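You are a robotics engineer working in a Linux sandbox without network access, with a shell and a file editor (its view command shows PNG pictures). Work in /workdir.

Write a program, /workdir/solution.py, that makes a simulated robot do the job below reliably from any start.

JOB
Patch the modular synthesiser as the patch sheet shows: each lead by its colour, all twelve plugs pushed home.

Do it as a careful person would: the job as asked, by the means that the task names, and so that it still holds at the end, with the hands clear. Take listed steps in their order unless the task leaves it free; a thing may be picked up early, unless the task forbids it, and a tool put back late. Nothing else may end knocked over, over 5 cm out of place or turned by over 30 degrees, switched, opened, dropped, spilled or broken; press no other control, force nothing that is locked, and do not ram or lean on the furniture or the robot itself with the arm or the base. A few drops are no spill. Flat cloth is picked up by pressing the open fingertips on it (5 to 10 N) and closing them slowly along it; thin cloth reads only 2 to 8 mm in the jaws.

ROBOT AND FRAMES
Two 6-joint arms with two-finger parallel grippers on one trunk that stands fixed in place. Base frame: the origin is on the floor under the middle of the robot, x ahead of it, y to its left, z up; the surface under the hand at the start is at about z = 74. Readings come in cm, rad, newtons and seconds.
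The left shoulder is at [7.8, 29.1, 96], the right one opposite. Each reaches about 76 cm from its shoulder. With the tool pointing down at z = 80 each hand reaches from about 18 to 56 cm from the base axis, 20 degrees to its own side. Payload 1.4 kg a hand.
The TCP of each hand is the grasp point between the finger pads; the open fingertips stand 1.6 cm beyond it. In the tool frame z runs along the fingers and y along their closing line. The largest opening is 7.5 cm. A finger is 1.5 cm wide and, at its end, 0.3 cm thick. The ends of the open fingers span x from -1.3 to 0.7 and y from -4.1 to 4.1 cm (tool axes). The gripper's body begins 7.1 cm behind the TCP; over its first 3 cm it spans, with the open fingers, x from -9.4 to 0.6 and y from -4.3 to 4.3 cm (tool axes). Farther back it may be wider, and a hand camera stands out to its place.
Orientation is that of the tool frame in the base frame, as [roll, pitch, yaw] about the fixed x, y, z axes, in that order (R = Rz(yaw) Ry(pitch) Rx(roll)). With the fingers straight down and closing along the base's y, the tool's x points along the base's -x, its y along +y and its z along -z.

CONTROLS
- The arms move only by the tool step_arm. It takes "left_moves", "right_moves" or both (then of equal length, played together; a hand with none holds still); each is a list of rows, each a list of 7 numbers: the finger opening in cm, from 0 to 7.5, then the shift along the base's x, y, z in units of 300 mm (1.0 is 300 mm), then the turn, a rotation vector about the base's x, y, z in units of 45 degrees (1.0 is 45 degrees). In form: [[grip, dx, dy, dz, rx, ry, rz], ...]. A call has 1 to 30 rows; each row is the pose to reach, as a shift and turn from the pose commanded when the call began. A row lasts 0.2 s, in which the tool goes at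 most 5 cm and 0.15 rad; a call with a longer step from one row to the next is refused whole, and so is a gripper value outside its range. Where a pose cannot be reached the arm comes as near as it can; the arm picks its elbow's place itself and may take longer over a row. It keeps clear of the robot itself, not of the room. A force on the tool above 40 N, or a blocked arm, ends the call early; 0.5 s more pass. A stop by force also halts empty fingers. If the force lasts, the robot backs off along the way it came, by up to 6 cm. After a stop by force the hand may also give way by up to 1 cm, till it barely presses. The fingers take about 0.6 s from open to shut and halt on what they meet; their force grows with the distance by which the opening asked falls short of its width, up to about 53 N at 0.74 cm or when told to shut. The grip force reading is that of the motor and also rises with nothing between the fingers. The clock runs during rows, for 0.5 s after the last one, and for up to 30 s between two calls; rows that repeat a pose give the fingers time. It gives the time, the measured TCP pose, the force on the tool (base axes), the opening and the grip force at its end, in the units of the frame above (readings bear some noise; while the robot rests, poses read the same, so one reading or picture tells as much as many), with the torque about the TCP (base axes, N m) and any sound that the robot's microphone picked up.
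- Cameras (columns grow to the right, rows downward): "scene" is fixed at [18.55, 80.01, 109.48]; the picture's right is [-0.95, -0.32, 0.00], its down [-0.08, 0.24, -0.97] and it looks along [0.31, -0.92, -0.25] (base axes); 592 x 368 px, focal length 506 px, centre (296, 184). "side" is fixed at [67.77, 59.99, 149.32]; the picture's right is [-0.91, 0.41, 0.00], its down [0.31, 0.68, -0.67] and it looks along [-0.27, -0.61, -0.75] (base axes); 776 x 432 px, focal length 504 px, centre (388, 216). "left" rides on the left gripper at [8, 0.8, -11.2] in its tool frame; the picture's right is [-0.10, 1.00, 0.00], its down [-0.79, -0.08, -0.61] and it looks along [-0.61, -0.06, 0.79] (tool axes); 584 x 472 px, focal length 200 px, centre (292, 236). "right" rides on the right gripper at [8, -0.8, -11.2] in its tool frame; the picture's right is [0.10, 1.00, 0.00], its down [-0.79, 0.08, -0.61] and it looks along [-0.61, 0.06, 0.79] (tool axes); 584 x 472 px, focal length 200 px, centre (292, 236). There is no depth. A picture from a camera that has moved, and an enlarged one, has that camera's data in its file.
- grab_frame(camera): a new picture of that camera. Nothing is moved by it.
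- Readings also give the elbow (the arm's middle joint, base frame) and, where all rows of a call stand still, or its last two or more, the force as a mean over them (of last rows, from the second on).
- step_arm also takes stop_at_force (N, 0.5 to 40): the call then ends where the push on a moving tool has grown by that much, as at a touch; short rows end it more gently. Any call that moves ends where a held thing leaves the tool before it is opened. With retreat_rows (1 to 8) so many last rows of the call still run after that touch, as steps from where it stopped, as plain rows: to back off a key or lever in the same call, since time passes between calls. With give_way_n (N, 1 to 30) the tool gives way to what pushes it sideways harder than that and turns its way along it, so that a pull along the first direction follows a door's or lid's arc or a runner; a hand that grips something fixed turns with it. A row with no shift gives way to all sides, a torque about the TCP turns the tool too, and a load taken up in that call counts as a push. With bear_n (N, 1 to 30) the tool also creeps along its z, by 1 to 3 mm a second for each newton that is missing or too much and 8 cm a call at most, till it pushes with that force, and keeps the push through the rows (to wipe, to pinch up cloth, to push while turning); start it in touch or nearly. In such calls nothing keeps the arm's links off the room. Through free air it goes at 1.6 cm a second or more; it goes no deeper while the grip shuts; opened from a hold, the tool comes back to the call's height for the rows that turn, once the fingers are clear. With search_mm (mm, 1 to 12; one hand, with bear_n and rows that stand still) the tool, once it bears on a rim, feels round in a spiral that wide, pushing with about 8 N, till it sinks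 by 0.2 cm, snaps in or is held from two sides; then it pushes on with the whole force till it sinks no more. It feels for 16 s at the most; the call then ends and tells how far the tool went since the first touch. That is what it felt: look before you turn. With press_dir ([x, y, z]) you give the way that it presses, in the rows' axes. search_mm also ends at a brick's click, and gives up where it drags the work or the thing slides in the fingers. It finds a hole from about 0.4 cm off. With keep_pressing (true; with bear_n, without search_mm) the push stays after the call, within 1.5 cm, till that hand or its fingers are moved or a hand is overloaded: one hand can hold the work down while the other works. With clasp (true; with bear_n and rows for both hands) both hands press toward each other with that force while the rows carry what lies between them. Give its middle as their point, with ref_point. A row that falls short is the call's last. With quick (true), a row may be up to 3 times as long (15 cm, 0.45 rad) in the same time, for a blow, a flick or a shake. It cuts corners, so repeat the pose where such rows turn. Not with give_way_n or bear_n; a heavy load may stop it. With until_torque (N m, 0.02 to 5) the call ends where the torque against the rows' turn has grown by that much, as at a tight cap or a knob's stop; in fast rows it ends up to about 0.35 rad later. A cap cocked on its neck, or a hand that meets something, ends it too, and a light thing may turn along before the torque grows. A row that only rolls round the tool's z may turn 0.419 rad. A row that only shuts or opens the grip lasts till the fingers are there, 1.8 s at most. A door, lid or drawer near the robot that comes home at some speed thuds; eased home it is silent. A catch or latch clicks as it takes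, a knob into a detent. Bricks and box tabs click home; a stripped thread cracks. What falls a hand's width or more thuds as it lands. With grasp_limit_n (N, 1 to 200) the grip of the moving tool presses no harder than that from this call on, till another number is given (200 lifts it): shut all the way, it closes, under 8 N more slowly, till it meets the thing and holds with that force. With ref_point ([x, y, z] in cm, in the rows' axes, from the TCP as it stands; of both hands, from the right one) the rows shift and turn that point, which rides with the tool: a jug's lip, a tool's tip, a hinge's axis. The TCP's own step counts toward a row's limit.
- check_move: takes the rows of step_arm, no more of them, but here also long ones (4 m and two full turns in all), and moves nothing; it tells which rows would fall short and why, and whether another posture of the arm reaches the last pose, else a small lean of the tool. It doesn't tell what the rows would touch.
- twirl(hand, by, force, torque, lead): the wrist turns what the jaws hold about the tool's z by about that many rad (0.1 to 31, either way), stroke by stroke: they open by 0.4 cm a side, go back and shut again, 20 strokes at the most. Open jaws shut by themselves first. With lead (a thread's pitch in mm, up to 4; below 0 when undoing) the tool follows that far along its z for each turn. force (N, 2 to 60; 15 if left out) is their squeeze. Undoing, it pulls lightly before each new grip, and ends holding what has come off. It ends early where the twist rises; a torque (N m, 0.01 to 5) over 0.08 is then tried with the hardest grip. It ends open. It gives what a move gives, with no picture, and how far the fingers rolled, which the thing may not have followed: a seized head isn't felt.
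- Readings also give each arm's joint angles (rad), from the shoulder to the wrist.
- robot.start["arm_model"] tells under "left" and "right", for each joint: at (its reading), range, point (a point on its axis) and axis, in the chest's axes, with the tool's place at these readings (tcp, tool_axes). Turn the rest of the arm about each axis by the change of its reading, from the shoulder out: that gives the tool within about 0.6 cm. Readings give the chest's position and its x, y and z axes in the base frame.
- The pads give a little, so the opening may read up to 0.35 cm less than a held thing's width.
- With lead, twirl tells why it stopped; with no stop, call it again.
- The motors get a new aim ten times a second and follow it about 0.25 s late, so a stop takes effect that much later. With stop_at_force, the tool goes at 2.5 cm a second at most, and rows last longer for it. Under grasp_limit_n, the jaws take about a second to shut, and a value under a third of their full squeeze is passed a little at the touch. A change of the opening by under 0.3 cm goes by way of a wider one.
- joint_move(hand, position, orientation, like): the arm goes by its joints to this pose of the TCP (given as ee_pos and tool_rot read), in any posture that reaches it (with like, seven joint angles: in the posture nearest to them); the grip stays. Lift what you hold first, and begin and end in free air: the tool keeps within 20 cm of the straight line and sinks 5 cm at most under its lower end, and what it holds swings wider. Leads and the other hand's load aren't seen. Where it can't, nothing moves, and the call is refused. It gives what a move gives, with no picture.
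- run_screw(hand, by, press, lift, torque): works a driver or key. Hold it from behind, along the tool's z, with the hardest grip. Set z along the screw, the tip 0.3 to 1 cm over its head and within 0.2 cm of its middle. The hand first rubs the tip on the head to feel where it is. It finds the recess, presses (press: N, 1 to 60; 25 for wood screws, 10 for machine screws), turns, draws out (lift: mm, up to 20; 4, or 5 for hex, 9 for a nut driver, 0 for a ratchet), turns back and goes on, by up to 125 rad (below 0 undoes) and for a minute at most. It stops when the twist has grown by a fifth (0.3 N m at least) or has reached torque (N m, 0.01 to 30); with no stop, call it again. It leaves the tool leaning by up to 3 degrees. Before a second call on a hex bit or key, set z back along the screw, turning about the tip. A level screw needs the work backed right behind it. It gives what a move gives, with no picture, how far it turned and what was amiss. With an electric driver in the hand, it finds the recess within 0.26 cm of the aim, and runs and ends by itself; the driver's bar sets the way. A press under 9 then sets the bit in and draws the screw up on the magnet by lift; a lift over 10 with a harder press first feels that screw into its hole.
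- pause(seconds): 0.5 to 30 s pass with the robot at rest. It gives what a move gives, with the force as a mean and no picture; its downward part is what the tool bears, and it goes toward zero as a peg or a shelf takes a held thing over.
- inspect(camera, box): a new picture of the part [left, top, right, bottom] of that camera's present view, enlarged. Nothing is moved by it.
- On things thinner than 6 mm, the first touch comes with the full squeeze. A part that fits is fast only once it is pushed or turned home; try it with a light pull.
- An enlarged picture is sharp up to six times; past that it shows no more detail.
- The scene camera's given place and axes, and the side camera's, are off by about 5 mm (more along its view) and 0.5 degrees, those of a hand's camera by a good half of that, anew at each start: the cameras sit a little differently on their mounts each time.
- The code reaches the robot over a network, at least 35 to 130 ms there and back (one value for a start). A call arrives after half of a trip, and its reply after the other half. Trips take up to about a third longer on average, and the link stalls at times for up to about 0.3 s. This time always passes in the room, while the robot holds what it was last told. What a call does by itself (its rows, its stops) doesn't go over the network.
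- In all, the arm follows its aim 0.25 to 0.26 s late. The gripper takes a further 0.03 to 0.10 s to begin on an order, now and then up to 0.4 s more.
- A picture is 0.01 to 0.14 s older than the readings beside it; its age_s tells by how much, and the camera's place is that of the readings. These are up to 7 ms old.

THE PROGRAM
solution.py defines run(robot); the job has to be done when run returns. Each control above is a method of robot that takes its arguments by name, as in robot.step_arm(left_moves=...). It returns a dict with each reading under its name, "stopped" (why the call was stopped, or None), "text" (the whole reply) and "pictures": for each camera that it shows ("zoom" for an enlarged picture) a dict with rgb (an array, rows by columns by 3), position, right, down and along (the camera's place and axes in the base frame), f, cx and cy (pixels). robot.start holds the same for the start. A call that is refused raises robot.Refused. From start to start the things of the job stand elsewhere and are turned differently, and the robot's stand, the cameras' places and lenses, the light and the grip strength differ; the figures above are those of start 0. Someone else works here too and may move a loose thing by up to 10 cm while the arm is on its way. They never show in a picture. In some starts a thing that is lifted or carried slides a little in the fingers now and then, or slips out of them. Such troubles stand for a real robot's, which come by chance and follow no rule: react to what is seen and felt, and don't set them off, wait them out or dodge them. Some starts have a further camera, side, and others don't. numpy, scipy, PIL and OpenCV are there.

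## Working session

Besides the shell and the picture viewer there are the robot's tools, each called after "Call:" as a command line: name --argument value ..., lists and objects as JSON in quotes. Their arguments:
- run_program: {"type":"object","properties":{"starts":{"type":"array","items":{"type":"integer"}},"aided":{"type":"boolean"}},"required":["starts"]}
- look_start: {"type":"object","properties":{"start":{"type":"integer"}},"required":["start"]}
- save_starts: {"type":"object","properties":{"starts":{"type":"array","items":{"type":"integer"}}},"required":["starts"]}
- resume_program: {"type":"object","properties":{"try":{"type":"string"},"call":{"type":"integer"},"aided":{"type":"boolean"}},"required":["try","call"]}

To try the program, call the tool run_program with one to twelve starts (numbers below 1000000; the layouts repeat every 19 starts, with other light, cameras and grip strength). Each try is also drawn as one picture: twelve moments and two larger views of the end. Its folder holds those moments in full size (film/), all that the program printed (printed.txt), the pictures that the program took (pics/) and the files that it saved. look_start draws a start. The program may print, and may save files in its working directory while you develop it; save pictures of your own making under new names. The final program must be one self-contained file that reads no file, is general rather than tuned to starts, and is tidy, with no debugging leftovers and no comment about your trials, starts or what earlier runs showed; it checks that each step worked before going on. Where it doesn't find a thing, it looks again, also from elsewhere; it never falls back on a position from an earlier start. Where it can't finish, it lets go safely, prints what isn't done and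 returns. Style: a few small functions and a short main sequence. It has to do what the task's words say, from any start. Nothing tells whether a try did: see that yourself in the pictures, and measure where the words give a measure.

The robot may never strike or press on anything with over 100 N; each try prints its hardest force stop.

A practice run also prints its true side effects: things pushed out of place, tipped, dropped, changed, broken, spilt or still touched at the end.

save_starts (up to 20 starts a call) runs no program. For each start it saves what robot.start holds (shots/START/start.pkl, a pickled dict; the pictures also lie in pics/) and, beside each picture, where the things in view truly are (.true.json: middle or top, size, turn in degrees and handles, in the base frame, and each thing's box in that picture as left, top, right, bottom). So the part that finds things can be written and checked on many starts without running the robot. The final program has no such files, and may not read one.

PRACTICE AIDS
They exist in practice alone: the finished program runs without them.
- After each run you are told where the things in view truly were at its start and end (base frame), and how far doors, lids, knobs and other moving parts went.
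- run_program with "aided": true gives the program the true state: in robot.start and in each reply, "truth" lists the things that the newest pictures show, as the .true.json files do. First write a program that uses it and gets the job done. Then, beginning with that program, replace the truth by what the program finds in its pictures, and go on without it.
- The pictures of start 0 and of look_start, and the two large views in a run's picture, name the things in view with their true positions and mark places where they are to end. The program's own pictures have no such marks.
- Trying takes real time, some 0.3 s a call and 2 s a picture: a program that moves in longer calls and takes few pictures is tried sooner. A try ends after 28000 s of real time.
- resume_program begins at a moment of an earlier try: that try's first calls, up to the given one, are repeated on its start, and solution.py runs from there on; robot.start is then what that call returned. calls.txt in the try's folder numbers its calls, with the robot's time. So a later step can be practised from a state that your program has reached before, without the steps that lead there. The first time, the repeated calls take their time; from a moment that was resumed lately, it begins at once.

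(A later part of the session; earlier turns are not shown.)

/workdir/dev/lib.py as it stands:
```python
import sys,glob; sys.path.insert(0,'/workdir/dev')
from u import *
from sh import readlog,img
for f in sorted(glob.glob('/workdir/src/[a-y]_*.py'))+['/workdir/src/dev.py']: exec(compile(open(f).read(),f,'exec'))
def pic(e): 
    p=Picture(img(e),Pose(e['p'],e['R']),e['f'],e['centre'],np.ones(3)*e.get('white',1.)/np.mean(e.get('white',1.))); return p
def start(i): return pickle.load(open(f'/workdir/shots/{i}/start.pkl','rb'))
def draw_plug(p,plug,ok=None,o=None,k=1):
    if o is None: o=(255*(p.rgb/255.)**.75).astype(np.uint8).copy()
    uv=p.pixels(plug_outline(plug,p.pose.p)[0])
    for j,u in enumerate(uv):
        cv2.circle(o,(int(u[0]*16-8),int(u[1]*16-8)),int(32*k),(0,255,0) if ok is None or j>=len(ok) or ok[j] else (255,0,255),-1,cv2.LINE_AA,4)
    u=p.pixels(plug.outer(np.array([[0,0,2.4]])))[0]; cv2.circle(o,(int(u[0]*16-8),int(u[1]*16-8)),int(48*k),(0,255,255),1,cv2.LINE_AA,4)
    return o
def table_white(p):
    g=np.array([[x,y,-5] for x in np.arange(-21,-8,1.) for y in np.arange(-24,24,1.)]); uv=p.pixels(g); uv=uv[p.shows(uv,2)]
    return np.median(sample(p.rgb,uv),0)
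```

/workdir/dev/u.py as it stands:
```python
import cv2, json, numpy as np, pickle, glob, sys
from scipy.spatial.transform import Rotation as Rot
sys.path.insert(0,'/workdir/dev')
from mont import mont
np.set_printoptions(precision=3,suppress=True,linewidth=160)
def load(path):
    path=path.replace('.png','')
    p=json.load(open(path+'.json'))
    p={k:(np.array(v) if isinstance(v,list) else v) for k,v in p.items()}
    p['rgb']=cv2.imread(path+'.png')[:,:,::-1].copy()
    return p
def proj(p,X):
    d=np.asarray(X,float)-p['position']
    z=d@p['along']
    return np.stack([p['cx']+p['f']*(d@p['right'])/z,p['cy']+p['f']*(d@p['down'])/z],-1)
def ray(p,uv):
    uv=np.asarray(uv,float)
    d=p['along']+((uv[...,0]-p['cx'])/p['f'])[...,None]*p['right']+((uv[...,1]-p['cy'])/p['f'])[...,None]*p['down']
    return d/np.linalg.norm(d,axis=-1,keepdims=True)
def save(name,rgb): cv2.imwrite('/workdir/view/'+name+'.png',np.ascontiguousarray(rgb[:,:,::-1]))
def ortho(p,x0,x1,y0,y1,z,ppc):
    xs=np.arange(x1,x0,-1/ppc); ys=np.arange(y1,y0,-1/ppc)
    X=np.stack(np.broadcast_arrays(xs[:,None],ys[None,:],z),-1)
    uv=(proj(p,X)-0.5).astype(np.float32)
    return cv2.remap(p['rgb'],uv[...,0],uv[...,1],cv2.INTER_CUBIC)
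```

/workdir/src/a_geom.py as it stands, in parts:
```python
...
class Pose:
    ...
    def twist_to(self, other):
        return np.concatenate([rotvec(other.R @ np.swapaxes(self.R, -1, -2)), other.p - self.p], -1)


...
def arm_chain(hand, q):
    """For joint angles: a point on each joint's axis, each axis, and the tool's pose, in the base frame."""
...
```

Call:
run_program --starts '[0,2,5,9]'

```text
start 0: the program ran to its end; ended at 49 s after 60 calls; force stops 0; side effects: none; picture: runs/011_start0/film.png
truly, at the start (base frame, cm): red patch lead middle [33.1, 4.4, 74.3]; red plug middle [33.0, 17.6, 74.6], turned 1.0 degrees; red plug middle [33.1, -8.8, 74.6], turned 180.0 degrees; yellow patch lead middle [36.3, -0.7, 74.3]; yellow plug middle [37.4, 15.4, 74.6], turned 176.0 degrees; yellow plug middle [35.4, -16.9, 74.6], turned -3.0 degrees; blue patch lead middle [39.9, 3.8, 74.3]; blue plug middle [39.6, 22.0, 74.6], turned -179.0 degrees; blue plug middle [40.4, -14.4, 74.6], turned 2.0 degrees; green patch lead middle [70.3, 8.0, 74.3]; green plug middle [70.2, 22.2, 74.6], turned 0.0 degrees; green plug middle [70.2, -6.2, 74.6], turned 180.0 degrees; purple patch lead middle [44.5, 6.1, 74.3]; purple plug middle [44.9, 25.3, 74.6], turned 177.0 degrees; purple plug middle [44.1, -13.0, 74.6], turned 0.0 degrees; orange patch lead middle [65.2, 2.6, 74.3]
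truly, at the end (base frame, cm): red patch lead middle [33.1, 4.4, 74.3]; red plug middle [33.0, 17.6, 74.6], turned 1.0 degrees; red plug middle [33.1, -8.8, 74.6], turned 180.0 degrees; yellow patch lead middle [36.3, -0.7, 74.3]; yellow plug middle [37.4, 15.4, 74.6], turned 176.0 degrees; yellow plug middle [35.4, -16.9, 74.6], turned -3.0 degrees; blue patch lead middle [39.9, 3.8, 74.3]; blue plug middle [39.6, 22.0, 74.6], turned -179.0 degrees; blue plug middle [40.4, -14.4, 74.6], turned 2.0 degrees; green patch lead middle [70.3, 8.0, 74.3]; green plug middle [70.2, 22.2, 74.6], turned 0.0 degrees; green plug middle [70.2, -6.2, 74.6], turned 180.0 degrees; purple patch lead middle [44.5, 6.1, 74.3]; purple plug middle [44.9, 25.3, 74.6], turned 177.0 degrees; purple plug middle [44.1, -13.0, 74.6], turned 0.0 degrees; orange patch lead middle [65.2, 2.6, 74.3]
  -0.8   -1.0   -3.1] J [ 209  347 1897 -110 2063  408]
  39.7 up5 aim [  -6.0   -6.0   -6.0   -6.0   -6.0   -6.0] dq [   2.6    0.8    1.5   -0.9    1.6    1.5] lag [  -0.2   -3.4   -4.0    5.1    2.4    0.4] J [ 206  347 1897 -110 2063  407]
  40.4 up5 aim [  -1.0   -1.0   -1.0   -1.0   -1.0   -1.0] dq [   0.9    0.3    0.2    6.3    3.5    1.8] lag [   4.0    1.3    0.8    3.9    3.8    3.6] J [ 206  349 1897 -105 2066  405]
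  41.2 up5 aim [   4.0    4.0    4.0    4.0    4.0    4.0] dq [   4.1    0.8    3.3    5.8    0.3    4.8] lag [   4.9    5.5    2.5    3.1    8.5    3.9] J [ 201  349 1902 -101 2066  400]
  42.0 up5 aim [   9.0    9.0    9.0    9.0    9.0    9.0] dq [   4.6    0.7    4.4   -3.0    5.8    1.8] lag [   5.3    9.8    3.1   11.0    7.7    7.0] J [ 195  349 1906 -101 2072  398]
  42.8 up5 aim [  14.0   14.0   14.0   14.0   14.0   14.0] dq [   3.7    2.0    2.1   11.5    8.3    0.8] lag [   6.6   12.8    5.9    4.6    4.4   11.2] J [ 192  351 1909  -93 2080  398]
  43.5 up5 aim [  19.0   19.0   19.0   19.0   19.0   19.0] dq [   8.3    4.0    2.1    8.9    0.3    8.6] lag [   3.3   13.8    8.9    0.7    9.1    7.6] J [ 185  356 1909  -82 2080  389]
  44.4 up5 aim [  24.0   24.0   24.0   24.0   24.0   24.0] dq [   5.5    4.4   10.5    2.3    4.5    6.7] lag [   2.7   14.4    3.3    3.4    9.6    6.0] J [ 178  360 1922  -82 2084  380]
  45.2 up5 aim [  29.0   29.0   29.0   29.0   29.0   29.0] dq [   3.3    7.7    3.8   -0.3    6.8    5.7] lag [   4.4   11.7    4.6    8.6    7.8    5.3] J [ 176  368 1923  -79 2093  377]
  46.0 up5 aim [  34.0   34.0   34.0   34.0   34.0   34.0] dq [   6.3    4.0    5.6    3.2    2.9    7.7] lag [   3.1   12.7    4.0   10.4    9.9    2.5] J [ 169  372 1930  -77 2094  368]
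  46.7 up5 aim [  39.0   39.0   39.0   39.0   39.0   39.0] dq [   3.3    6.9    1.2   14.1    5.8    0.9] lag [   4.8   10.8    7.8    1.3    9.1    6.7] J [ 166  377 1932  -63 2101  367]
  47.5 up5 aim [  44.0   44.0   44.0   44.0   44.0   44.0] dq [   7.2    5.0    4.5   -0.6    7.1    4.5] lag [   2.6   10.8    8.3    6.9    7.0    7.2] J [ 159  382 1936  -63 2108  363]
  48.3 up5 aim [  49.0   49.0   49.0   49.0   49.0   49.0] dq [   2.7    3.6    4.6    6.1    3.6    4.7] lag [   4.8   12.2    8.7    5.7    8.5    7.5] J [ 155  387 1941  -56 2110  360]
  49.0 up5 aim [  54.0   54.0   54.0   54.0   54.0   54.0] dq [   9.8    4.1    9.7    3.0    0.5    9.9] lag [   0.1   13.1    3.9    7.7   13.0    2.6] J [ 147  393 1948  -52 2112  349]

start 2: the program crashed; ended at 43 s after 44 calls; force stops 0; side effects: none; picture: runs/011_start2/film.png
truly, at the start (base frame, cm): red patch lead middle [33.9, 19.8, 74.3]; red plug middle [24.5, 29.1, 74.6], turned 46.0 degrees; red plug middle [43.2, 10.5, 74.6], turned -135.0 degrees; yellow patch lead middle [32.3, 27.0, 74.3]; yellow plug middle [21.1, 38.7, 74.6], turned -136.0 degrees; yellow plug middle [43.6, 15.4, 74.6], turned 44.0 degrees; blue patch lead middle [34.9, 29.2, 74.3]; blue plug middle [22.1, 42.1, 74.6], turned -135.0 degrees; blue plug middle [47.9, 16.3, 74.6], turned 45.0 degrees; green patch lead middle [54.6, 51.8, 74.3]; green plug middle [44.5, 61.8, 74.6], turned 45.0 degrees; green plug middle [64.6, 41.7, 74.6], turned -135.0 degrees; purple patch lead middle [37.5, 30.8, 74.3]; purple plug middle [23.9, 44.4, 74.6], turned -136.0 degrees; purple plug middle [51.1, 17.3, 74.6], turned 46.0 degrees; orange patch lead middle [54.0, 48.2, 74.3]
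truly, at the end (base frame, cm): red patch lead middle [33.9, 19.8, 74.3]; red plug middle [24.5, 29.1, 74.6], turned 46.0 degrees; red plug middle [43.2, 10.5, 74.6], turned -135.0 degrees; yellow patch lead middle [32.3, 27.0, 74.3]; yellow plug middle [21.1, 38.7, 74.6], turned -136.0 degrees; yellow plug middle [43.6, 15.4, 74.6], turned 44.0 degrees; blue patch lead middle [34.9, 29.2, 74.3]; blue plug middle [22.1, 42.1, 74.6], turned -135.0 degrees; blue plug middle [47.9, 16.3, 74.6], turned 45.0 degrees; green patch lead middle [54.6, 51.8, 74.3]; green plug middle [44.5, 61.8, 74.6], turned 45.0 degrees; green plug middle [64.6, 41.7, 74.6], turned -135.0 degrees; purple patch lead middle [37.5, 30.8, 74.3]; purple plug middle [23.9, 44.4, 74.6], turned -136.0 degrees; purple plug middle [51.1, 17.3, 74.6], turned 46.0 degrees; orange patch lead middle [54.0, 48.2, 74.3]
 194  354 1974  -73 2026  374]
  36.5 pulse2.5 aim [   5.7    3.4   74.3   24.8  -43.4   26.5] dq [  -1.8    3.6   17.6   -1.2    6.4   -0.6] lag [   1.8   -3.6  -17.6    1.2   -6.4    0.6] J [ 195  358 1991  -77 2032  374]
  37.7 pulse2.5 aim [   3.9    7.0   91.9   23.5  -37.0   25.9] dq [   3.7    5.6   11.4    3.0    1.8   -0.6] lag [  -3.7   -5.6  -11.4   -3.0   -1.8    0.6] J [ 192  363 2004  -75 2037  375]
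  38.6 pulse2.5 aim [   7.6   12.6  103.4   26.6  -35.2   25.4] dq [   1.1    7.7   16.3   -0.8    1.6    5.5] lag [  -1.1   -7.7  -16.3    0.8   -1.6   -5.5] J [ 192  370 2019  -75 2039  370]
  39.6 pulse-2.5 aim [   8.7   20.4  119.6   25.8  -33.6   30.9] dq [  -2.7  -10.8   -2.8   -3.3   -1.0   -5.1] lag [   2.7   10.8    2.8    3.3    1.0    5.1] J [ 194  360 2016  -77 2037  374]
  40.5 pulse-2.5 aim [   6.0    9.5  116.8   22.5  -34.5   25.8] dq [  -1.3   -7.7   -1.1    0.3   -5.7   -2.9] lag [   1.3    7.7    1.1   -0.3    5.7    2.9] J [ 195  353 2016  -79 2030  377]
  41.5 pulse-2.5 aim [   4.8    1.8  115.7   22.8  -40.3   22.9] dq [  -1.0  -10.2   -1.1   -6.5   -1.4   -4.7] lag [   1.0   10.2    1.1    6.5    1.4    4.7] J [ 197  342 2014  -82 2030  382]
  42.4 pulse-2.5 aim [   3.8   -8.4  114.6   16.3  -41.6   18.2] dq [  -2.2  -11.1   -0.4    4.4   -4.0   -7.2] lag [   2.2   11.1    0.4   -4.4    4.0    7.2] J [ 199  332 2014  -80 2025  389]
  43.4 pulse3.0 aim [   1.6  -19.5  114.2   20.6  -45.6   11.1] dq [  -2.2   13.1   11.3   11.6    3.5    2.4] lag [   2.2  -13.1  -11.3  -11.6   -3.5   -2.4] J [ 201  344 2025  -68 2028  386]
Traceback (most recent call last):
  File "solution.py", line 1482, in run
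    q = arm.joints(); arm.play([q + sg * A * SLACK, q]); say('pulse%.1f' % (sg * A))
                      ~~~~~~~~^^^^^^^^^^^^^^^^^^^^^^^^^
  File "solution.py", line 642, in play
    self.rig.state = self.rig.robot.step_arm(**{f"{self.hand}_moves": moves.tolist()}, **options)
                     ~~~~~~~~~~~~~~~~~~~~~~~^^^^^^^^^^^^^^^^^^^^^^^^^^^^^^^^^^^^^^^^^^^^^^^^^^^^^
Refused: row 1 steps farther than a row can; nothing moved

start 5: the program crashed; ended at 5 s after 4 calls; force stops 0; side effects: none; picture: runs/011_start5/film.png
truly, at the start (base frame, cm): red patch lead middle [33.0, -2.0, 74.3]; red plug middle [33.1, 11.2, 74.6], turned 0.0 degrees; red plug middle [32.8, -15.2, 74.6], turned 179.0 degrees; yellow patch lead middle [36.0, 1.4, 74.3]; yellow plug middle [35.9, 17.6, 74.6], turned -179.0 degrees; yellow plug middle [36.4, -14.8, 74.6], turned 1.0 degrees; blue patch lead middle [38.6, -4.7, 74.3]; blue plug middle [39.7, 13.5, 74.6], turned 176.0 degrees; blue plug middle [37.7, -22.9, 74.6], turned -3.0 degrees; green patch lead middle [65.1, -11.6, 74.5]; green plug middle [67.9, -25.5, 74.6], turned -171.0 degrees; purple patch lead middle [42.8, -7.5, 74.3]; purple plug middle [42.7, 11.7, 74.6], turned 179.0 degrees; purple plug middle [42.9, -26.7, 74.6], turned 1.0 degrees; orange patch lead middle [65.0, 3.0, 74.3]; orange plug middle [66.3, 16.1, 74.6], turned -5.0 degrees
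truly, at the end (base frame, cm): red patch lead middle [33.0, -2.0, 74.3]; red plug middle [33.1, 11.2, 74.6], turned 0.0 degrees; red plug middle [32.8, -15.2, 74.6], turned 179.0 degrees; yellow patch lead middle [36.0, 1.4, 74.3]; yellow plug middle [35.9, 17.6, 74.6], turned -179.0 degrees; yellow plug middle [36.4, -14.8, 74.6], turned 1.0 degrees; blue patch lead middle [38.6, -4.7, 74.3]; blue plug middle [39.7, 13.5, 74.6], turned 176.0 degrees; blue plug middle [37.7, -22.9, 74.6], turned -3.0 degrees; green patch lead middle [65.1, -11.6, 74.5]; green plug middle [67.9, -25.5, 74.6], turned -171.0 degrees; purple patch lead middle [42.8, -7.5, 74.3]; purple plug middle [42.7, 11.7, 74.6], turned 179.0 degrees; purple plug middle [42.9, -26.7, 74.6], turned 1.0 degrees; orange patch lead middle [65.0, 3.0, 74.3]; orange plug middle [66.3, 16.1, 74.6], turned -5.0 degrees
   3.8 0 aim [   0.0    0.0    0.0    0.0    0.0    0.0] dq [   0.0    0.0    0.0    0.0    0.0    0.0] lag [   0.4   -4.1    1.9   -4.0    1.4    2.2] J [ 201  354 1897  -96 2070  401]
   3.8 sig [29.22, -16.14, 97.57] 2
Traceback (most recent call last):
  File "solution.py", line 1488, in run
    arm.play(list(np.linspace(q0 - sg * .03, q0 + sg * SLACK, n + 1)[1:])); say('appr%d' % (sg * n))
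    ~~~~~~~~^^^^^^^^^^^^^^^^^^^^^^^^^^^^^^^^^^^^^^^^^^^^^^^^^^^^^^^^^^^^^^
  File "solution.py", line 642, in play
    self.rig.state = self.rig.robot.step_arm(**{f"{self.hand}_moves": moves.tolist()}, **options)
                     ~~~~~~~~~~~~~~~~~~~~~~~^^^^^^^^^^^^^^^^^^^^^^^^^^^^^^^^^^^^^^^^^^^^^^^^^^^^^
Refused: row 1 steps farther than a row can; nothing moved

start 9: the program crashed; ended at 5 s after 4 calls; force stops 0; side effects: none; picture: runs/011_start9/film.png
truly, at the start (base frame, cm): red patch lead middle [33.5, -11.8, 74.3]; red plug middle [34.0, 1.4, 74.6], turned -2.0 degrees; red plug middle [32.8, -25.0, 74.6], turned 177.0 degrees; yellow patch lead middle [36.5, -0.2, 74.3]; yellow plug middle [36.3, 16.0, 74.6], turned -179.0 degrees; yellow plug middle [36.9, -16.4, 74.6], turned 2.0 degrees; blue patch lead middle [40.3, -4.1, 74.3]; blue plug middle [40.4, 14.1, 74.6], turned 180.0 degrees; blue plug middle [40.4, -22.3, 74.6], turned 0.0 degrees; green patch lead middle [69.7, -12.5, 74.3]; green plug middle [69.6, 1.7, 74.6], turned 1.0 degrees; green plug middle [69.7, -26.7, 74.6], turned 180.0 degrees; purple patch lead middle [44.3, -3.1, 74.3]; purple plug middle [45.1, 16.1, 74.6], turned 176.0 degrees; purple plug middle [43.6, -22.2, 74.6], turned -1.0 degrees; orange patch lead middle [67.3, -1.3, 74.3]
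truly, at the end (base frame, cm): red patch lead middle [33.5, -11.8, 74.3]; red plug middle [34.0, 1.4, 74.6], turned -2.0 degrees; red plug middle [32.8, -25.0, 74.6], turned 177.0 degrees; yellow patch lead middle [36.5, -0.2, 74.3]; yellow plug middle [36.3, 16.0, 74.6], turned -179.0 degrees; yellow plug middle [36.9, -16.4, 74.6], turned 2.0 degrees; blue patch lead middle [40.3, -4.1, 74.3]; blue plug middle [40.4, 14.1, 74.6], turned 180.0 degrees; blue plug middle [40.4, -22.3, 74.6], turned 0.0 degrees; green patch lead middle [69.7, -12.5, 74.3]; green plug middle [69.6, 1.7, 74.6], turned 1.0 degrees; green plug middle [69.7, -26.7, 74.6], turned 180.0 degrees; purple patch lead middle [44.3, -3.1, 74.3]; purple plug middle [45.1, 16.1, 74.6], turned 176.0 degrees; purple plug middle [43.6, -22.2, 74.6], turned -1.0 degrees; orange patch lead middle [67.3, -1.3, 74.3]
   3.7 0 aim [   0.0    0.0    0.0    0.0    0.0    0.0] dq [   0.0    0.0    0.0    0.0    0.0    0.0] lag [   1.6    1.7   -5.3   -1.1    4.2    2.5] J [ 202  349 1904  -98 2068  403]
   3.7 sig [30.1, -14.11, 97.59] 3
Traceback (most recent call last):
  File "solution.py", line 1495, in run
    arm.play([q0 + sg * (-1) ** k * SLACK * a for k, a in enumerate(np.linspace(2.6, 1.0, n))] + [q0]); say('dith%d' % (sg * n))
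    ~~~~~~~~^^^^^^^^^^^^^^^^^^^^^^^^^^^^^^^^^^^^^^^^^^^^^^^^^^^^^^^^^^^^^^^^^^^^^^^^^^^^^^^^^^^^^^^^^^
  File "solution.py", line 642, in play
    self.rig.state = self.rig.robot.step_arm(**{f"{self.hand}_moves": moves.tolist()}, **options)
                     ~~~~~~~~~~~~~~~~~~~~~~~^^^^^^^^^^^^^^^^^^^^^^^^^^^^^^^^^^^^^^^^^^^^^^^^^^^^^
Refused: row 1 steps farther than a row can; nothing moved
```

```bash
cd /workdir; cut -c1-175 runs/011_start0/printed.txt | sed 's/aim \[ *\([-0-9.]*\)[^]]*\]/aim \1/' | head -50; sed 's/aim \[[^]]*\]//; s/lag.*//' runs/011_start2/printed.txt | head -44
```

```text
   2.4   lag [   0.8    1.0    1.5   -3.0    1.1    1.1] [-1.0, 0.5, 1.3]
   3.6 0 aim 0.0 dq [   0.0    0.0    0.0    0.0    0.0    0.0] lag [   0.7    0.3    3.7   -8.9   -0.0   -0.6] J [ 201  349 1895  -91 
   3.6 sig [28.16, -43.56, 97.82] 0
   4.3 up aim 2.0 dq [   0.9   -1.0    2.9   -9.5   -1.5    0.6] lag [   1.8    3.3    2.8    2.6    3.4    0.8] J [ 199  349 1899  -99
   5.1 up aim 4.0 dq [  -1.1    1.5   -0.7    4.4    2.8   -2.1] lag [   4.9    3.8    5.5    0.3    2.6    5.0] J [ 201  349 1899  -96
   5.9 up aim 6.0 dq [   3.3   -0.4    0.9   -0.0   -3.5    4.1] lag [   3.7    6.2    6.6    2.3    8.1    2.9] J [ 199  351 1899  -96
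   6.7 up aim 8.0 dq [   2.3    0.6    0.4    3.6    1.5   -1.6] lag [   3.4    7.6    8.2    0.7    8.6    6.5] J [ 195  351 1901  -94
   7.4 up aim 10.0 dq [   1.3   -0.5    3.1   -2.6    3.8    3.4] lag [   4.1   10.1    7.1    5.3    6.8    5.1] J [ 194  351 1901  -93
   8.2 up aim 12.0 dq [   1.3    0.4    2.1    3.5    0.1    2.1] lag [   4.7   11.7    7.0    3.8    8.6    5.0] J [ 194  351 1906  -93
   9.0 up aim 14.0 dq [   0.9    0.6    8.1    0.2    3.4    2.3] lag [   5.9   13.1    0.9    5.6    7.3    4.7] J [ 190  351 1915  -93
   9.8 up aim 16.0 dq [   4.7   -1.5    3.9   -2.1   -1.3    5.7] lag [   3.2   16.6   -1.0    9.8   10.5    1.0] J [ 188  351 1916  -93
  10.5 up aim 18.0 dq [   2.0    1.6    2.1    9.2   -0.5   -0.7] lag [   3.2   17.0   -1.1    2.6   13.1    3.7] J [ 185  353 1918  -84
  11.3 up aim 20.0 dq [   3.7    6.0    1.7   -0.6    8.4    2.8] lag [   1.5   13.0   -0.8    5.2    6.7    2.9] J [ 182  358 1918  -80
  12.1 up aim 22.0 dq [  -0.1    1.0   -2.1    4.4    2.0   -2.4] lag [   3.6   14.1    3.3    2.8    6.6    7.3] J [ 182  358 1918  -80
  12.9 up aim 24.0 dq [  -0.2    4.0   -1.6    2.2    3.5    3.1] lag [   5.8   12.1    6.9    2.6    5.2    6.2] J [ 182  361 1918  -80
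  13.6 up aim 26.0 dq [   1.9    0.9    4.3    7.8    0.2    1.3] lag [   5.9   13.2    4.5   -3.1    7.0    6.9] J [ 180  363 1922  -72
  14.4 up aim 28.0 dq [   4.7    2.4    3.3   -0.8   -0.4    0.9] lag [   3.2   12.8    3.2   -0.4    9.4    8.0] J [ 175  365 1925  -73
  15.2 up aim 30.0 dq [   0.0    3.5    0.6   -1.7    4.7    3.1] lag [   5.1   11.3    4.7    3.3    6.6    6.9] J [ 175  368 1925  -73
  16.0 up aim 32.0 dq [   2.0   -1.0   -0.2    1.8    1.2    4.4] lag [   5.1   14.3    6.8    3.5    7.4    4.5] J [ 173  368 1927  -73
  16.7 hold aim 32.0 dq [   0.0    0.2    0.2   -0.4    0.0    0.0] lag [   5.1   14.1    6.6    3.9    7.4    4.5] J [ 173  368 1927  -
  17.5 hold aim 32.0 dq [  -0.1    0.1    0.1    0.2    1.0   -0.3] lag [   5.3   14.0    6.5    3.7    6.4    4.8] J [ 173  368 1927  -
  18.3 hold aim 32.0 dq [   0.0    0.2    0.2   -0.4    0.0    0.0] lag [   5.3   13.8    6.3    4.1    6.4    4.8] J [ 173  368 1927  -
  19.1 hold aim 32.0 dq [   0.2   -0.2    0.8   -0.6   -0.2    0.1] lag [   5.0   14.0    5.5    4.7    6.5    4.7] J [ 173  368 1927  -
  19.8 down aim 30.0 dq [  -0.3    1.9   -0.8    5.6    1.0   -0.9] lag [   3.4   10.2    4.4   -2.9    3.6    3.6] J [ 173  370 1927  -
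  20.6 down aim 28.0 dq [   0.6    0.6   -1.2    2.6   -0.9    0.3] lag [   0.7    7.5    3.5   -7.5    2.5    1.3] J [ 173  370 1927  -
  21.4 down aim 26.0 dq [  -3.8   -0.3    0.7   -5.1    0.6   -0.1] lag [   2.5    5.8    0.9   -4.4   -0.1   -0.6] J [ 176  370 1927  -
  22.1 down aim 24.0 dq [  -1.1   -0.2    1.2   -1.0    0.1   -0.1] lag [   1.6    4.1   -2.4   -5.5   -2.1   -2.5] J [ 178  370 1925  -
  22.9 down aim 22.0 dq [   0.9   -0.9   -0.4   -3.5   -2.2    0.3] lag [  -1.4    2.9   -4.0   -4.0   -1.9   -4.8] J [ 176  370 1925  -
  23.7 down aim 20.0 dq [  -1.4    0.5   -1.3    1.3    1.1   -1.0] lag [  -1.9    0.4   -4.7   -7.3   -5.1   -5.8] J [ 178  370 1925  -
  24.6 down aim 18.0 dq [  -0.9   -0.4   -6.5   -1.1   -0.8   -3.6] lag [  -3.0   -1.2   -0.2   -8.1   -6.3   -4.2] J [ 180  368 1918  -
  25.4 down aim 16.0 dq [  -0.1    1.0   -0.0   -1.2   -0.3   -1.5] lag [  -4.9   -4.2   -2.1   -8.9   -8.0   -4.7] J [ 180  370 1918  -
  26.1 down aim 14.0 dq [  -2.6   -1.8   -1.3   -1.2   -0.9   -0.7] lag [  -4.2   -4.4   -2.8   -9.8   -9.2   -6.0] J [ 182  370 1916  -
  26.9 down aim 12.0 dq [  -2.9    0.6   -0.1   -4.9   -3.5   -3.3] lag [  -3.3   -7.0   -4.8   -6.9   -7.7   -4.7] J [ 185  368 1916  -
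  27.8 down aim 10.0 dq [  -2.0   -0.4   -0.4   -1.5    0.5    0.2] lag [  -3.3   -8.6   -6.4   -7.3  -10.2   -6.9] J [ 187  368 1916  -
  28.5 down aim 8.0 dq [  -0.1   -0.5   -0.6   -9.8   -3.6   -1.3] lag [  -5.2  -10.1   -7.8    0.5   -8.6   -7.6] J [ 187  368 1916  -
  29.3 down aim 6.0 dq [  -1.6    0.1   -0.9    0.5   -5.3   -2.4] lag [  -5.6  -12.2   -8.8   -2.0   -5.3   -7.2] J [ 188  368 1915  -
  30.1 down aim 4.0 dq [  -1.6    0.5   -1.1   -2.9    1.0   -0.8] lag [  -6.0  -14.7   -9.8   -1.1   -8.4   -8.4] J [ 190  368 1915  -
  30.9 down aim 2.0 dq [  -3.6   -1.0   -0.0    0.5   -0.8   -1.5] lag [  -4.4  -15.7  -11.7   -3.6   -9.6   -8.9] J [ 194  368 1913  -
  31.6 down aim 0.0 dq [  -0.3   -2.0   -5.7    1.0   -6.5   -5.7] lag [  -6.1  -15.6   -8.1   -6.6   -5.1   -5.2] J [ 194  367 1908  -
  32.4 down aim -2.0 dq [  -2.4   -2.8    2.3   -7.7   -0.8    1.5] lag [  -5.7  -14.8  -12.4   -0.9   -6.3   -8.7] J [ 197  363 1908  -
  33.4 down aim -4.0 dq [  -0.6   -0.1   -7.4   -0.0   -1.3   -0.4] lag [  -7.2  -16.7   -7.0   -2.9   -7.1  -10.3] J [ 197  363 1902  -
  34.1 down aim -6.0 dq [  -4.3   -3.8   -2.6    4.8    0.8   -3.2] lag [  -4.9  -14.9   -6.4   -9.7   -9.9   -9.1] J [ 201  360 1901  -
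  34.9 down aim -8.0 dq [  -0.7   -1.7    0.5   -3.6   -7.1   -4.8] lag [  -6.2  -15.2   -8.9   -8.1   -4.8   -6.3] J [ 202  358 1901 -1
  35.8 down aim -10.0 dq [  -3.7   -1.2   -1.9  -11.7    2.0   -1.9] lag [  -4.5  -16.0   -9.0    1.7   -8.8   -6.4] J [ 204  356 1899 -1
  36.6 down aim -12.0 dq [  -0.6   -3.1    0.4   -2.3   -1.5    0.3] lag [  -5.9  -14.9  -11.4    2.0   -9.3   -8.7] J [ 206  353 1899 -1
  37.3 down aim -14.0 dq [  -4.8   -0.6   -1.4   -0.2    1.9   -1.7] lag [  -3.1  -16.2  -12.0    0.2  -13.2   -9.0] J [ 209  351 1899 -1
  38.1 down aim -16.0 dq [  -0.1   -4.0   -1.9   -0.0   -8.3   -4.2] lag [  -5.0  -14.2  -12.0   -1.7   -6.9   -6.8] J [ 211  347 1897 -1
  38.9 up5 aim -11.0 dq [   2.6   -1.7    0.4    4.1   -0.9    1.3] lag [  -2.6   -7.6   -7.5   -0.8   -1.0   -3.1] J [ 209  347 1897 -11
  39.7 up5 aim -6.0 dq [   2.6    0.8    1.5   -0.9    1.6    1.5] lag [  -0.2   -3.4   -4.0    5.1    2.4    0.4] J [ 206  347 1897 -11
  40.4 up5 aim -1.0 dq [   0.9    0.3    0.2    6.3    3.5    1.8] lag [   4.0    1.3    0.8    3.9    3.8    3.6] J [ 206  349 1897 -10
   3.8 0  dq [   0.0    0.0    0.0    0.0    0.0    0.0] 
   3.8 sig [27.43, 4.68, 97.74] 1
   4.7 pulse1.0  dq [   0.1    0.0    4.8    1.3    1.0    0.4] 
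   5.7 pulse1.0  dq [   2.0   -0.5    1.2    1.9   -4.0    2.7] 
   6.6 pulse1.0  dq [  -1.6    0.8    7.3    1.4    2.3    0.8] 
   7.6 pulse1.0  dq [   2.7    0.4   -0.2   -0.8    0.3    3.2] 
   8.6 pulse-1.0  dq [   0.7   -0.2    0.8   -3.8   -3.5   -0.5] 
   9.6 pulse-1.0  dq [  -4.2    0.9   -0.6   -1.5   -1.4   -2.5] 
  10.5 pulse-1.0  dq [  -0.1   -1.4    0.9   -1.9   -4.1   -1.4] 
  11.4 pulse-1.0  dq [  -1.0    1.1   -0.1   -1.8   -1.2   -1.1] 
  12.4 pulse1.3  dq [   0.8    0.1   -0.3    6.4   -2.3    2.7] 
  13.6 pulse1.3  dq [   2.6    0.5    7.7    2.7    2.1    1.8] 
  14.5 pulse1.3  dq [   1.8    2.6   -3.0    5.0   -1.5    0.8] 
  15.5 pulse1.3  dq [   1.0   -0.1    3.8   -5.3    1.1    2.5] 
  16.4 pulse-1.3  dq [  -2.6   -0.5   -0.1    0.7   -2.6    0.1] 
  17.4 pulse-1.3  dq [  -0.6    0.5   -6.2    7.7   -3.4   -1.6] 
  18.3 pulse-1.3  dq [   1.0   -0.2   -2.6    3.6   -1.2    0.1] 
  19.3 pulse-1.3  dq [  -1.2    0.3   -1.5    8.8   -2.7   -1.4] 
  20.2 pulse1.6  dq [  -2.6   -0.2    7.9   -2.6    1.5    2.8] 
  21.2 pulse1.6  dq [  -0.7    2.9   -0.8    7.0    3.0   -0.9] 
  22.2 pulse1.6  dq [   0.9    1.2    6.5   -1.6   -1.3    3.0] 
  23.2 pulse1.6  dq [  -0.8    1.5    3.2    2.5    4.1    1.3] 
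  24.2 pulse-1.6  dq [   0.7   -1.0    1.6   -3.3   -5.2   -2.1] 
  25.1 pulse-1.6  dq [  -1.7   -0.5   -1.8   -1.7   -2.9   -0.5] 
  26.1 pulse-1.6  dq [  -0.4    0.3    1.2   -4.1   -2.0   -2.7] 
  27.0 pulse-1.6  dq [   1.1   -1.1    0.0   -4.0   -2.5   -0.5] 
  28.0 pulse2.0  dq [  -0.3    4.9   11.4   -2.1    1.3    5.3] 
  28.9 pulse2.0  dq [  -0.1    3.2    7.7    5.6    2.1    3.1] 
  29.9 pulse2.0  dq [   2.4    0.5    7.3    5.8    1.9    5.2] 
  30.8 pulse2.0  dq [   3.0    1.5    4.4    9.1    0.1    8.7] 
  31.8 pulse-2.0  dq [  -0.5  -10.1   -4.6    7.2   -5.8   -4.2] 
  32.7 pulse-2.0  dq [   0.5   -3.5   -0.5   -1.8   -5.1    2.4] 
  33.7 pulse-2.0  dq [  -3.6   -0.8   -0.6   -7.0   -4.9   -2.0] 
  34.6 pulse-2.0  dq [  -0.1   -8.4    4.1   -6.1   -0.3   -3.9] 
  35.6 pulse2.5  dq [   0.4    6.4   12.4    2.4    3.2    0.6] 
  36.5 pulse2.5  dq [  -1.8    3.6   17.6   -1.2    6.4   -0.6] 
  37.7 pulse2.5  dq [   3.7    5.6   11.4    3.0    1.8   -0.6] 
  38.6 pulse2.5  dq [   1.1    7.7   16.3   -0.8    1.6    5.5] 
  39.6 pulse-2.5  dq [  -2.7  -10.8   -2.8   -3.3   -1.0   -5.1] 
  40.5 pulse-2.5  dq [  -1.3   -7.7   -1.1    0.3   -5.7   -2.9] 
  41.5 pulse-2.5  dq [  -1.0  -10.2   -1.1   -6.5   -1.4   -4.7] 
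  42.4 pulse-2.5  dq [  -2.2  -11.1   -0.4    4.4   -4.0   -7.2] 
  43.4 pulse3.0  dq [  -2.2   13.1   11.3   11.6    3.5    2.4] 
Traceback (most recent call last):
```

```bash
cd /workdir; cat > dev/t34.py <<'E'
exec(open('/workdir/dev/lib.py').read())
import re
q0 = np.array([-0.2, 0.35, 1.9, -0.1, 0.5, -0.4]); A=[];Q=[];J=[]
for l in open('runs/011_start0/printed.txt'):
    g=re.findall(r'\[([^]]*)\]',l)
    if len(g)==4:
        a,dq,lag,j=(np.array(x.split(),float)/1e3 for x in g); A.append(q0+a); Q.append(q0+a-lag); J.append(j*[-1,1,1,1,1,-1]-[0,0,0,0,np.pi/2,0])
A,Q,J=map(np.array,(A,Q,J))
t=arm_chain('left',J)[2].twist_to(arm_chain('left',Q)[2]); t-=t.mean(0)
print('pose - FK(J): std rot mrad',1e3*t[:,:3].std(0),'pos mm',10*t[:,3:].std(0))
print('q-J std',1e3*(Q-J).std(0), 1e3*(Q-J).mean(0))
W,H=1500,150; im=np.full((6*H,W,3),255,np.uint8)
for j in range(6):
    for D,c in ((A,(0,0,0)),(Q,(255,0,0)),(J,(0,0,255))):
        pts=np.stack([np.arange(len(D))*25+10,(j+.7)*H-(D[:,j]-q0[j])*1900],1).astype(np.int32); cv2.polylines(im,[pts],False,c,1,cv2.LINE_AA)
save('a',im)
P=arm_chain('left',Q)[2].p; PJ=arm_chain('left',J)[2].p
print(np.hstack([10*(P-P[0]),10*(PJ-PJ[0])])[:24])
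E
python3 dev/t34.py
```

```text
pose - FK(J): std rot mrad [0.69 1.11 1.09] pos mm [0.22 0.33 0.36]
q-J std [0.66 0.81 1.13 1.58 1.11 0.9 ] [ 0.02 -0.16 -0.04  0.23  0.24 -0.05]
[[  0.     0.     0.     0.     0.     0.  ]
 [  0.8    0.11   0.89   0.28   0.98  -0.24]
 [  0.22   0.01  -0.19  -0.24   0.01  -0.74]
 [  0.12   1.29  -0.49  -0.3    1.48  -1.66]
 [ -0.49   2.78  -1.48  -0.95   3.37  -2.86]
 [ -0.99   4.27  -1.91  -1.18   4.47  -2.92]
 [ -2.1    5.31  -3.51  -2.6    5.17  -4.83]
 [ -4.4    6.77  -6.9   -4.95   7.82  -8.37]
 [ -4.99   9.3   -7.4   -5.26   9.33  -8.7 ]
 [ -7.    10.58 -10.51  -7.22  11.22 -11.91]
 [ -7.71  14.   -13.63  -8.18  14.33 -14.59]
 [ -7.89  14.22 -13.87  -8.18  14.33 -14.59]
 [ -8.09  14.8  -15.38  -8.43  14.98 -15.91]
 [-10.6   16.29 -18.71 -10.91  16.52 -19.67]
 [-11.41  18.77 -21.01 -11.56  19.15 -21.6 ]
 [-11.59  19.71 -22.4  -11.91  20.16 -22.82]
 [-11.91  21.11 -22.11 -12.56  21.7  -23.49]
 [-11.91  21.11 -22.22 -12.56  21.7  -23.49]
 [-12.    21.17 -22.3  -12.56  21.7  -23.49]
 [-12.    21.17 -22.41 -12.56  21.7  -23.49]
 [-12.11  21.33 -22.52 -12.56  21.7  -23.49]
 [-12.88  21.37 -23.86 -13.44  21.78 -25.21]
 [-13.    21.61 -24.22 -13.44  21.78 -25.21]
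 [-12.38  19.69 -23.49 -13.15  20.23 -24.9 ]]
```

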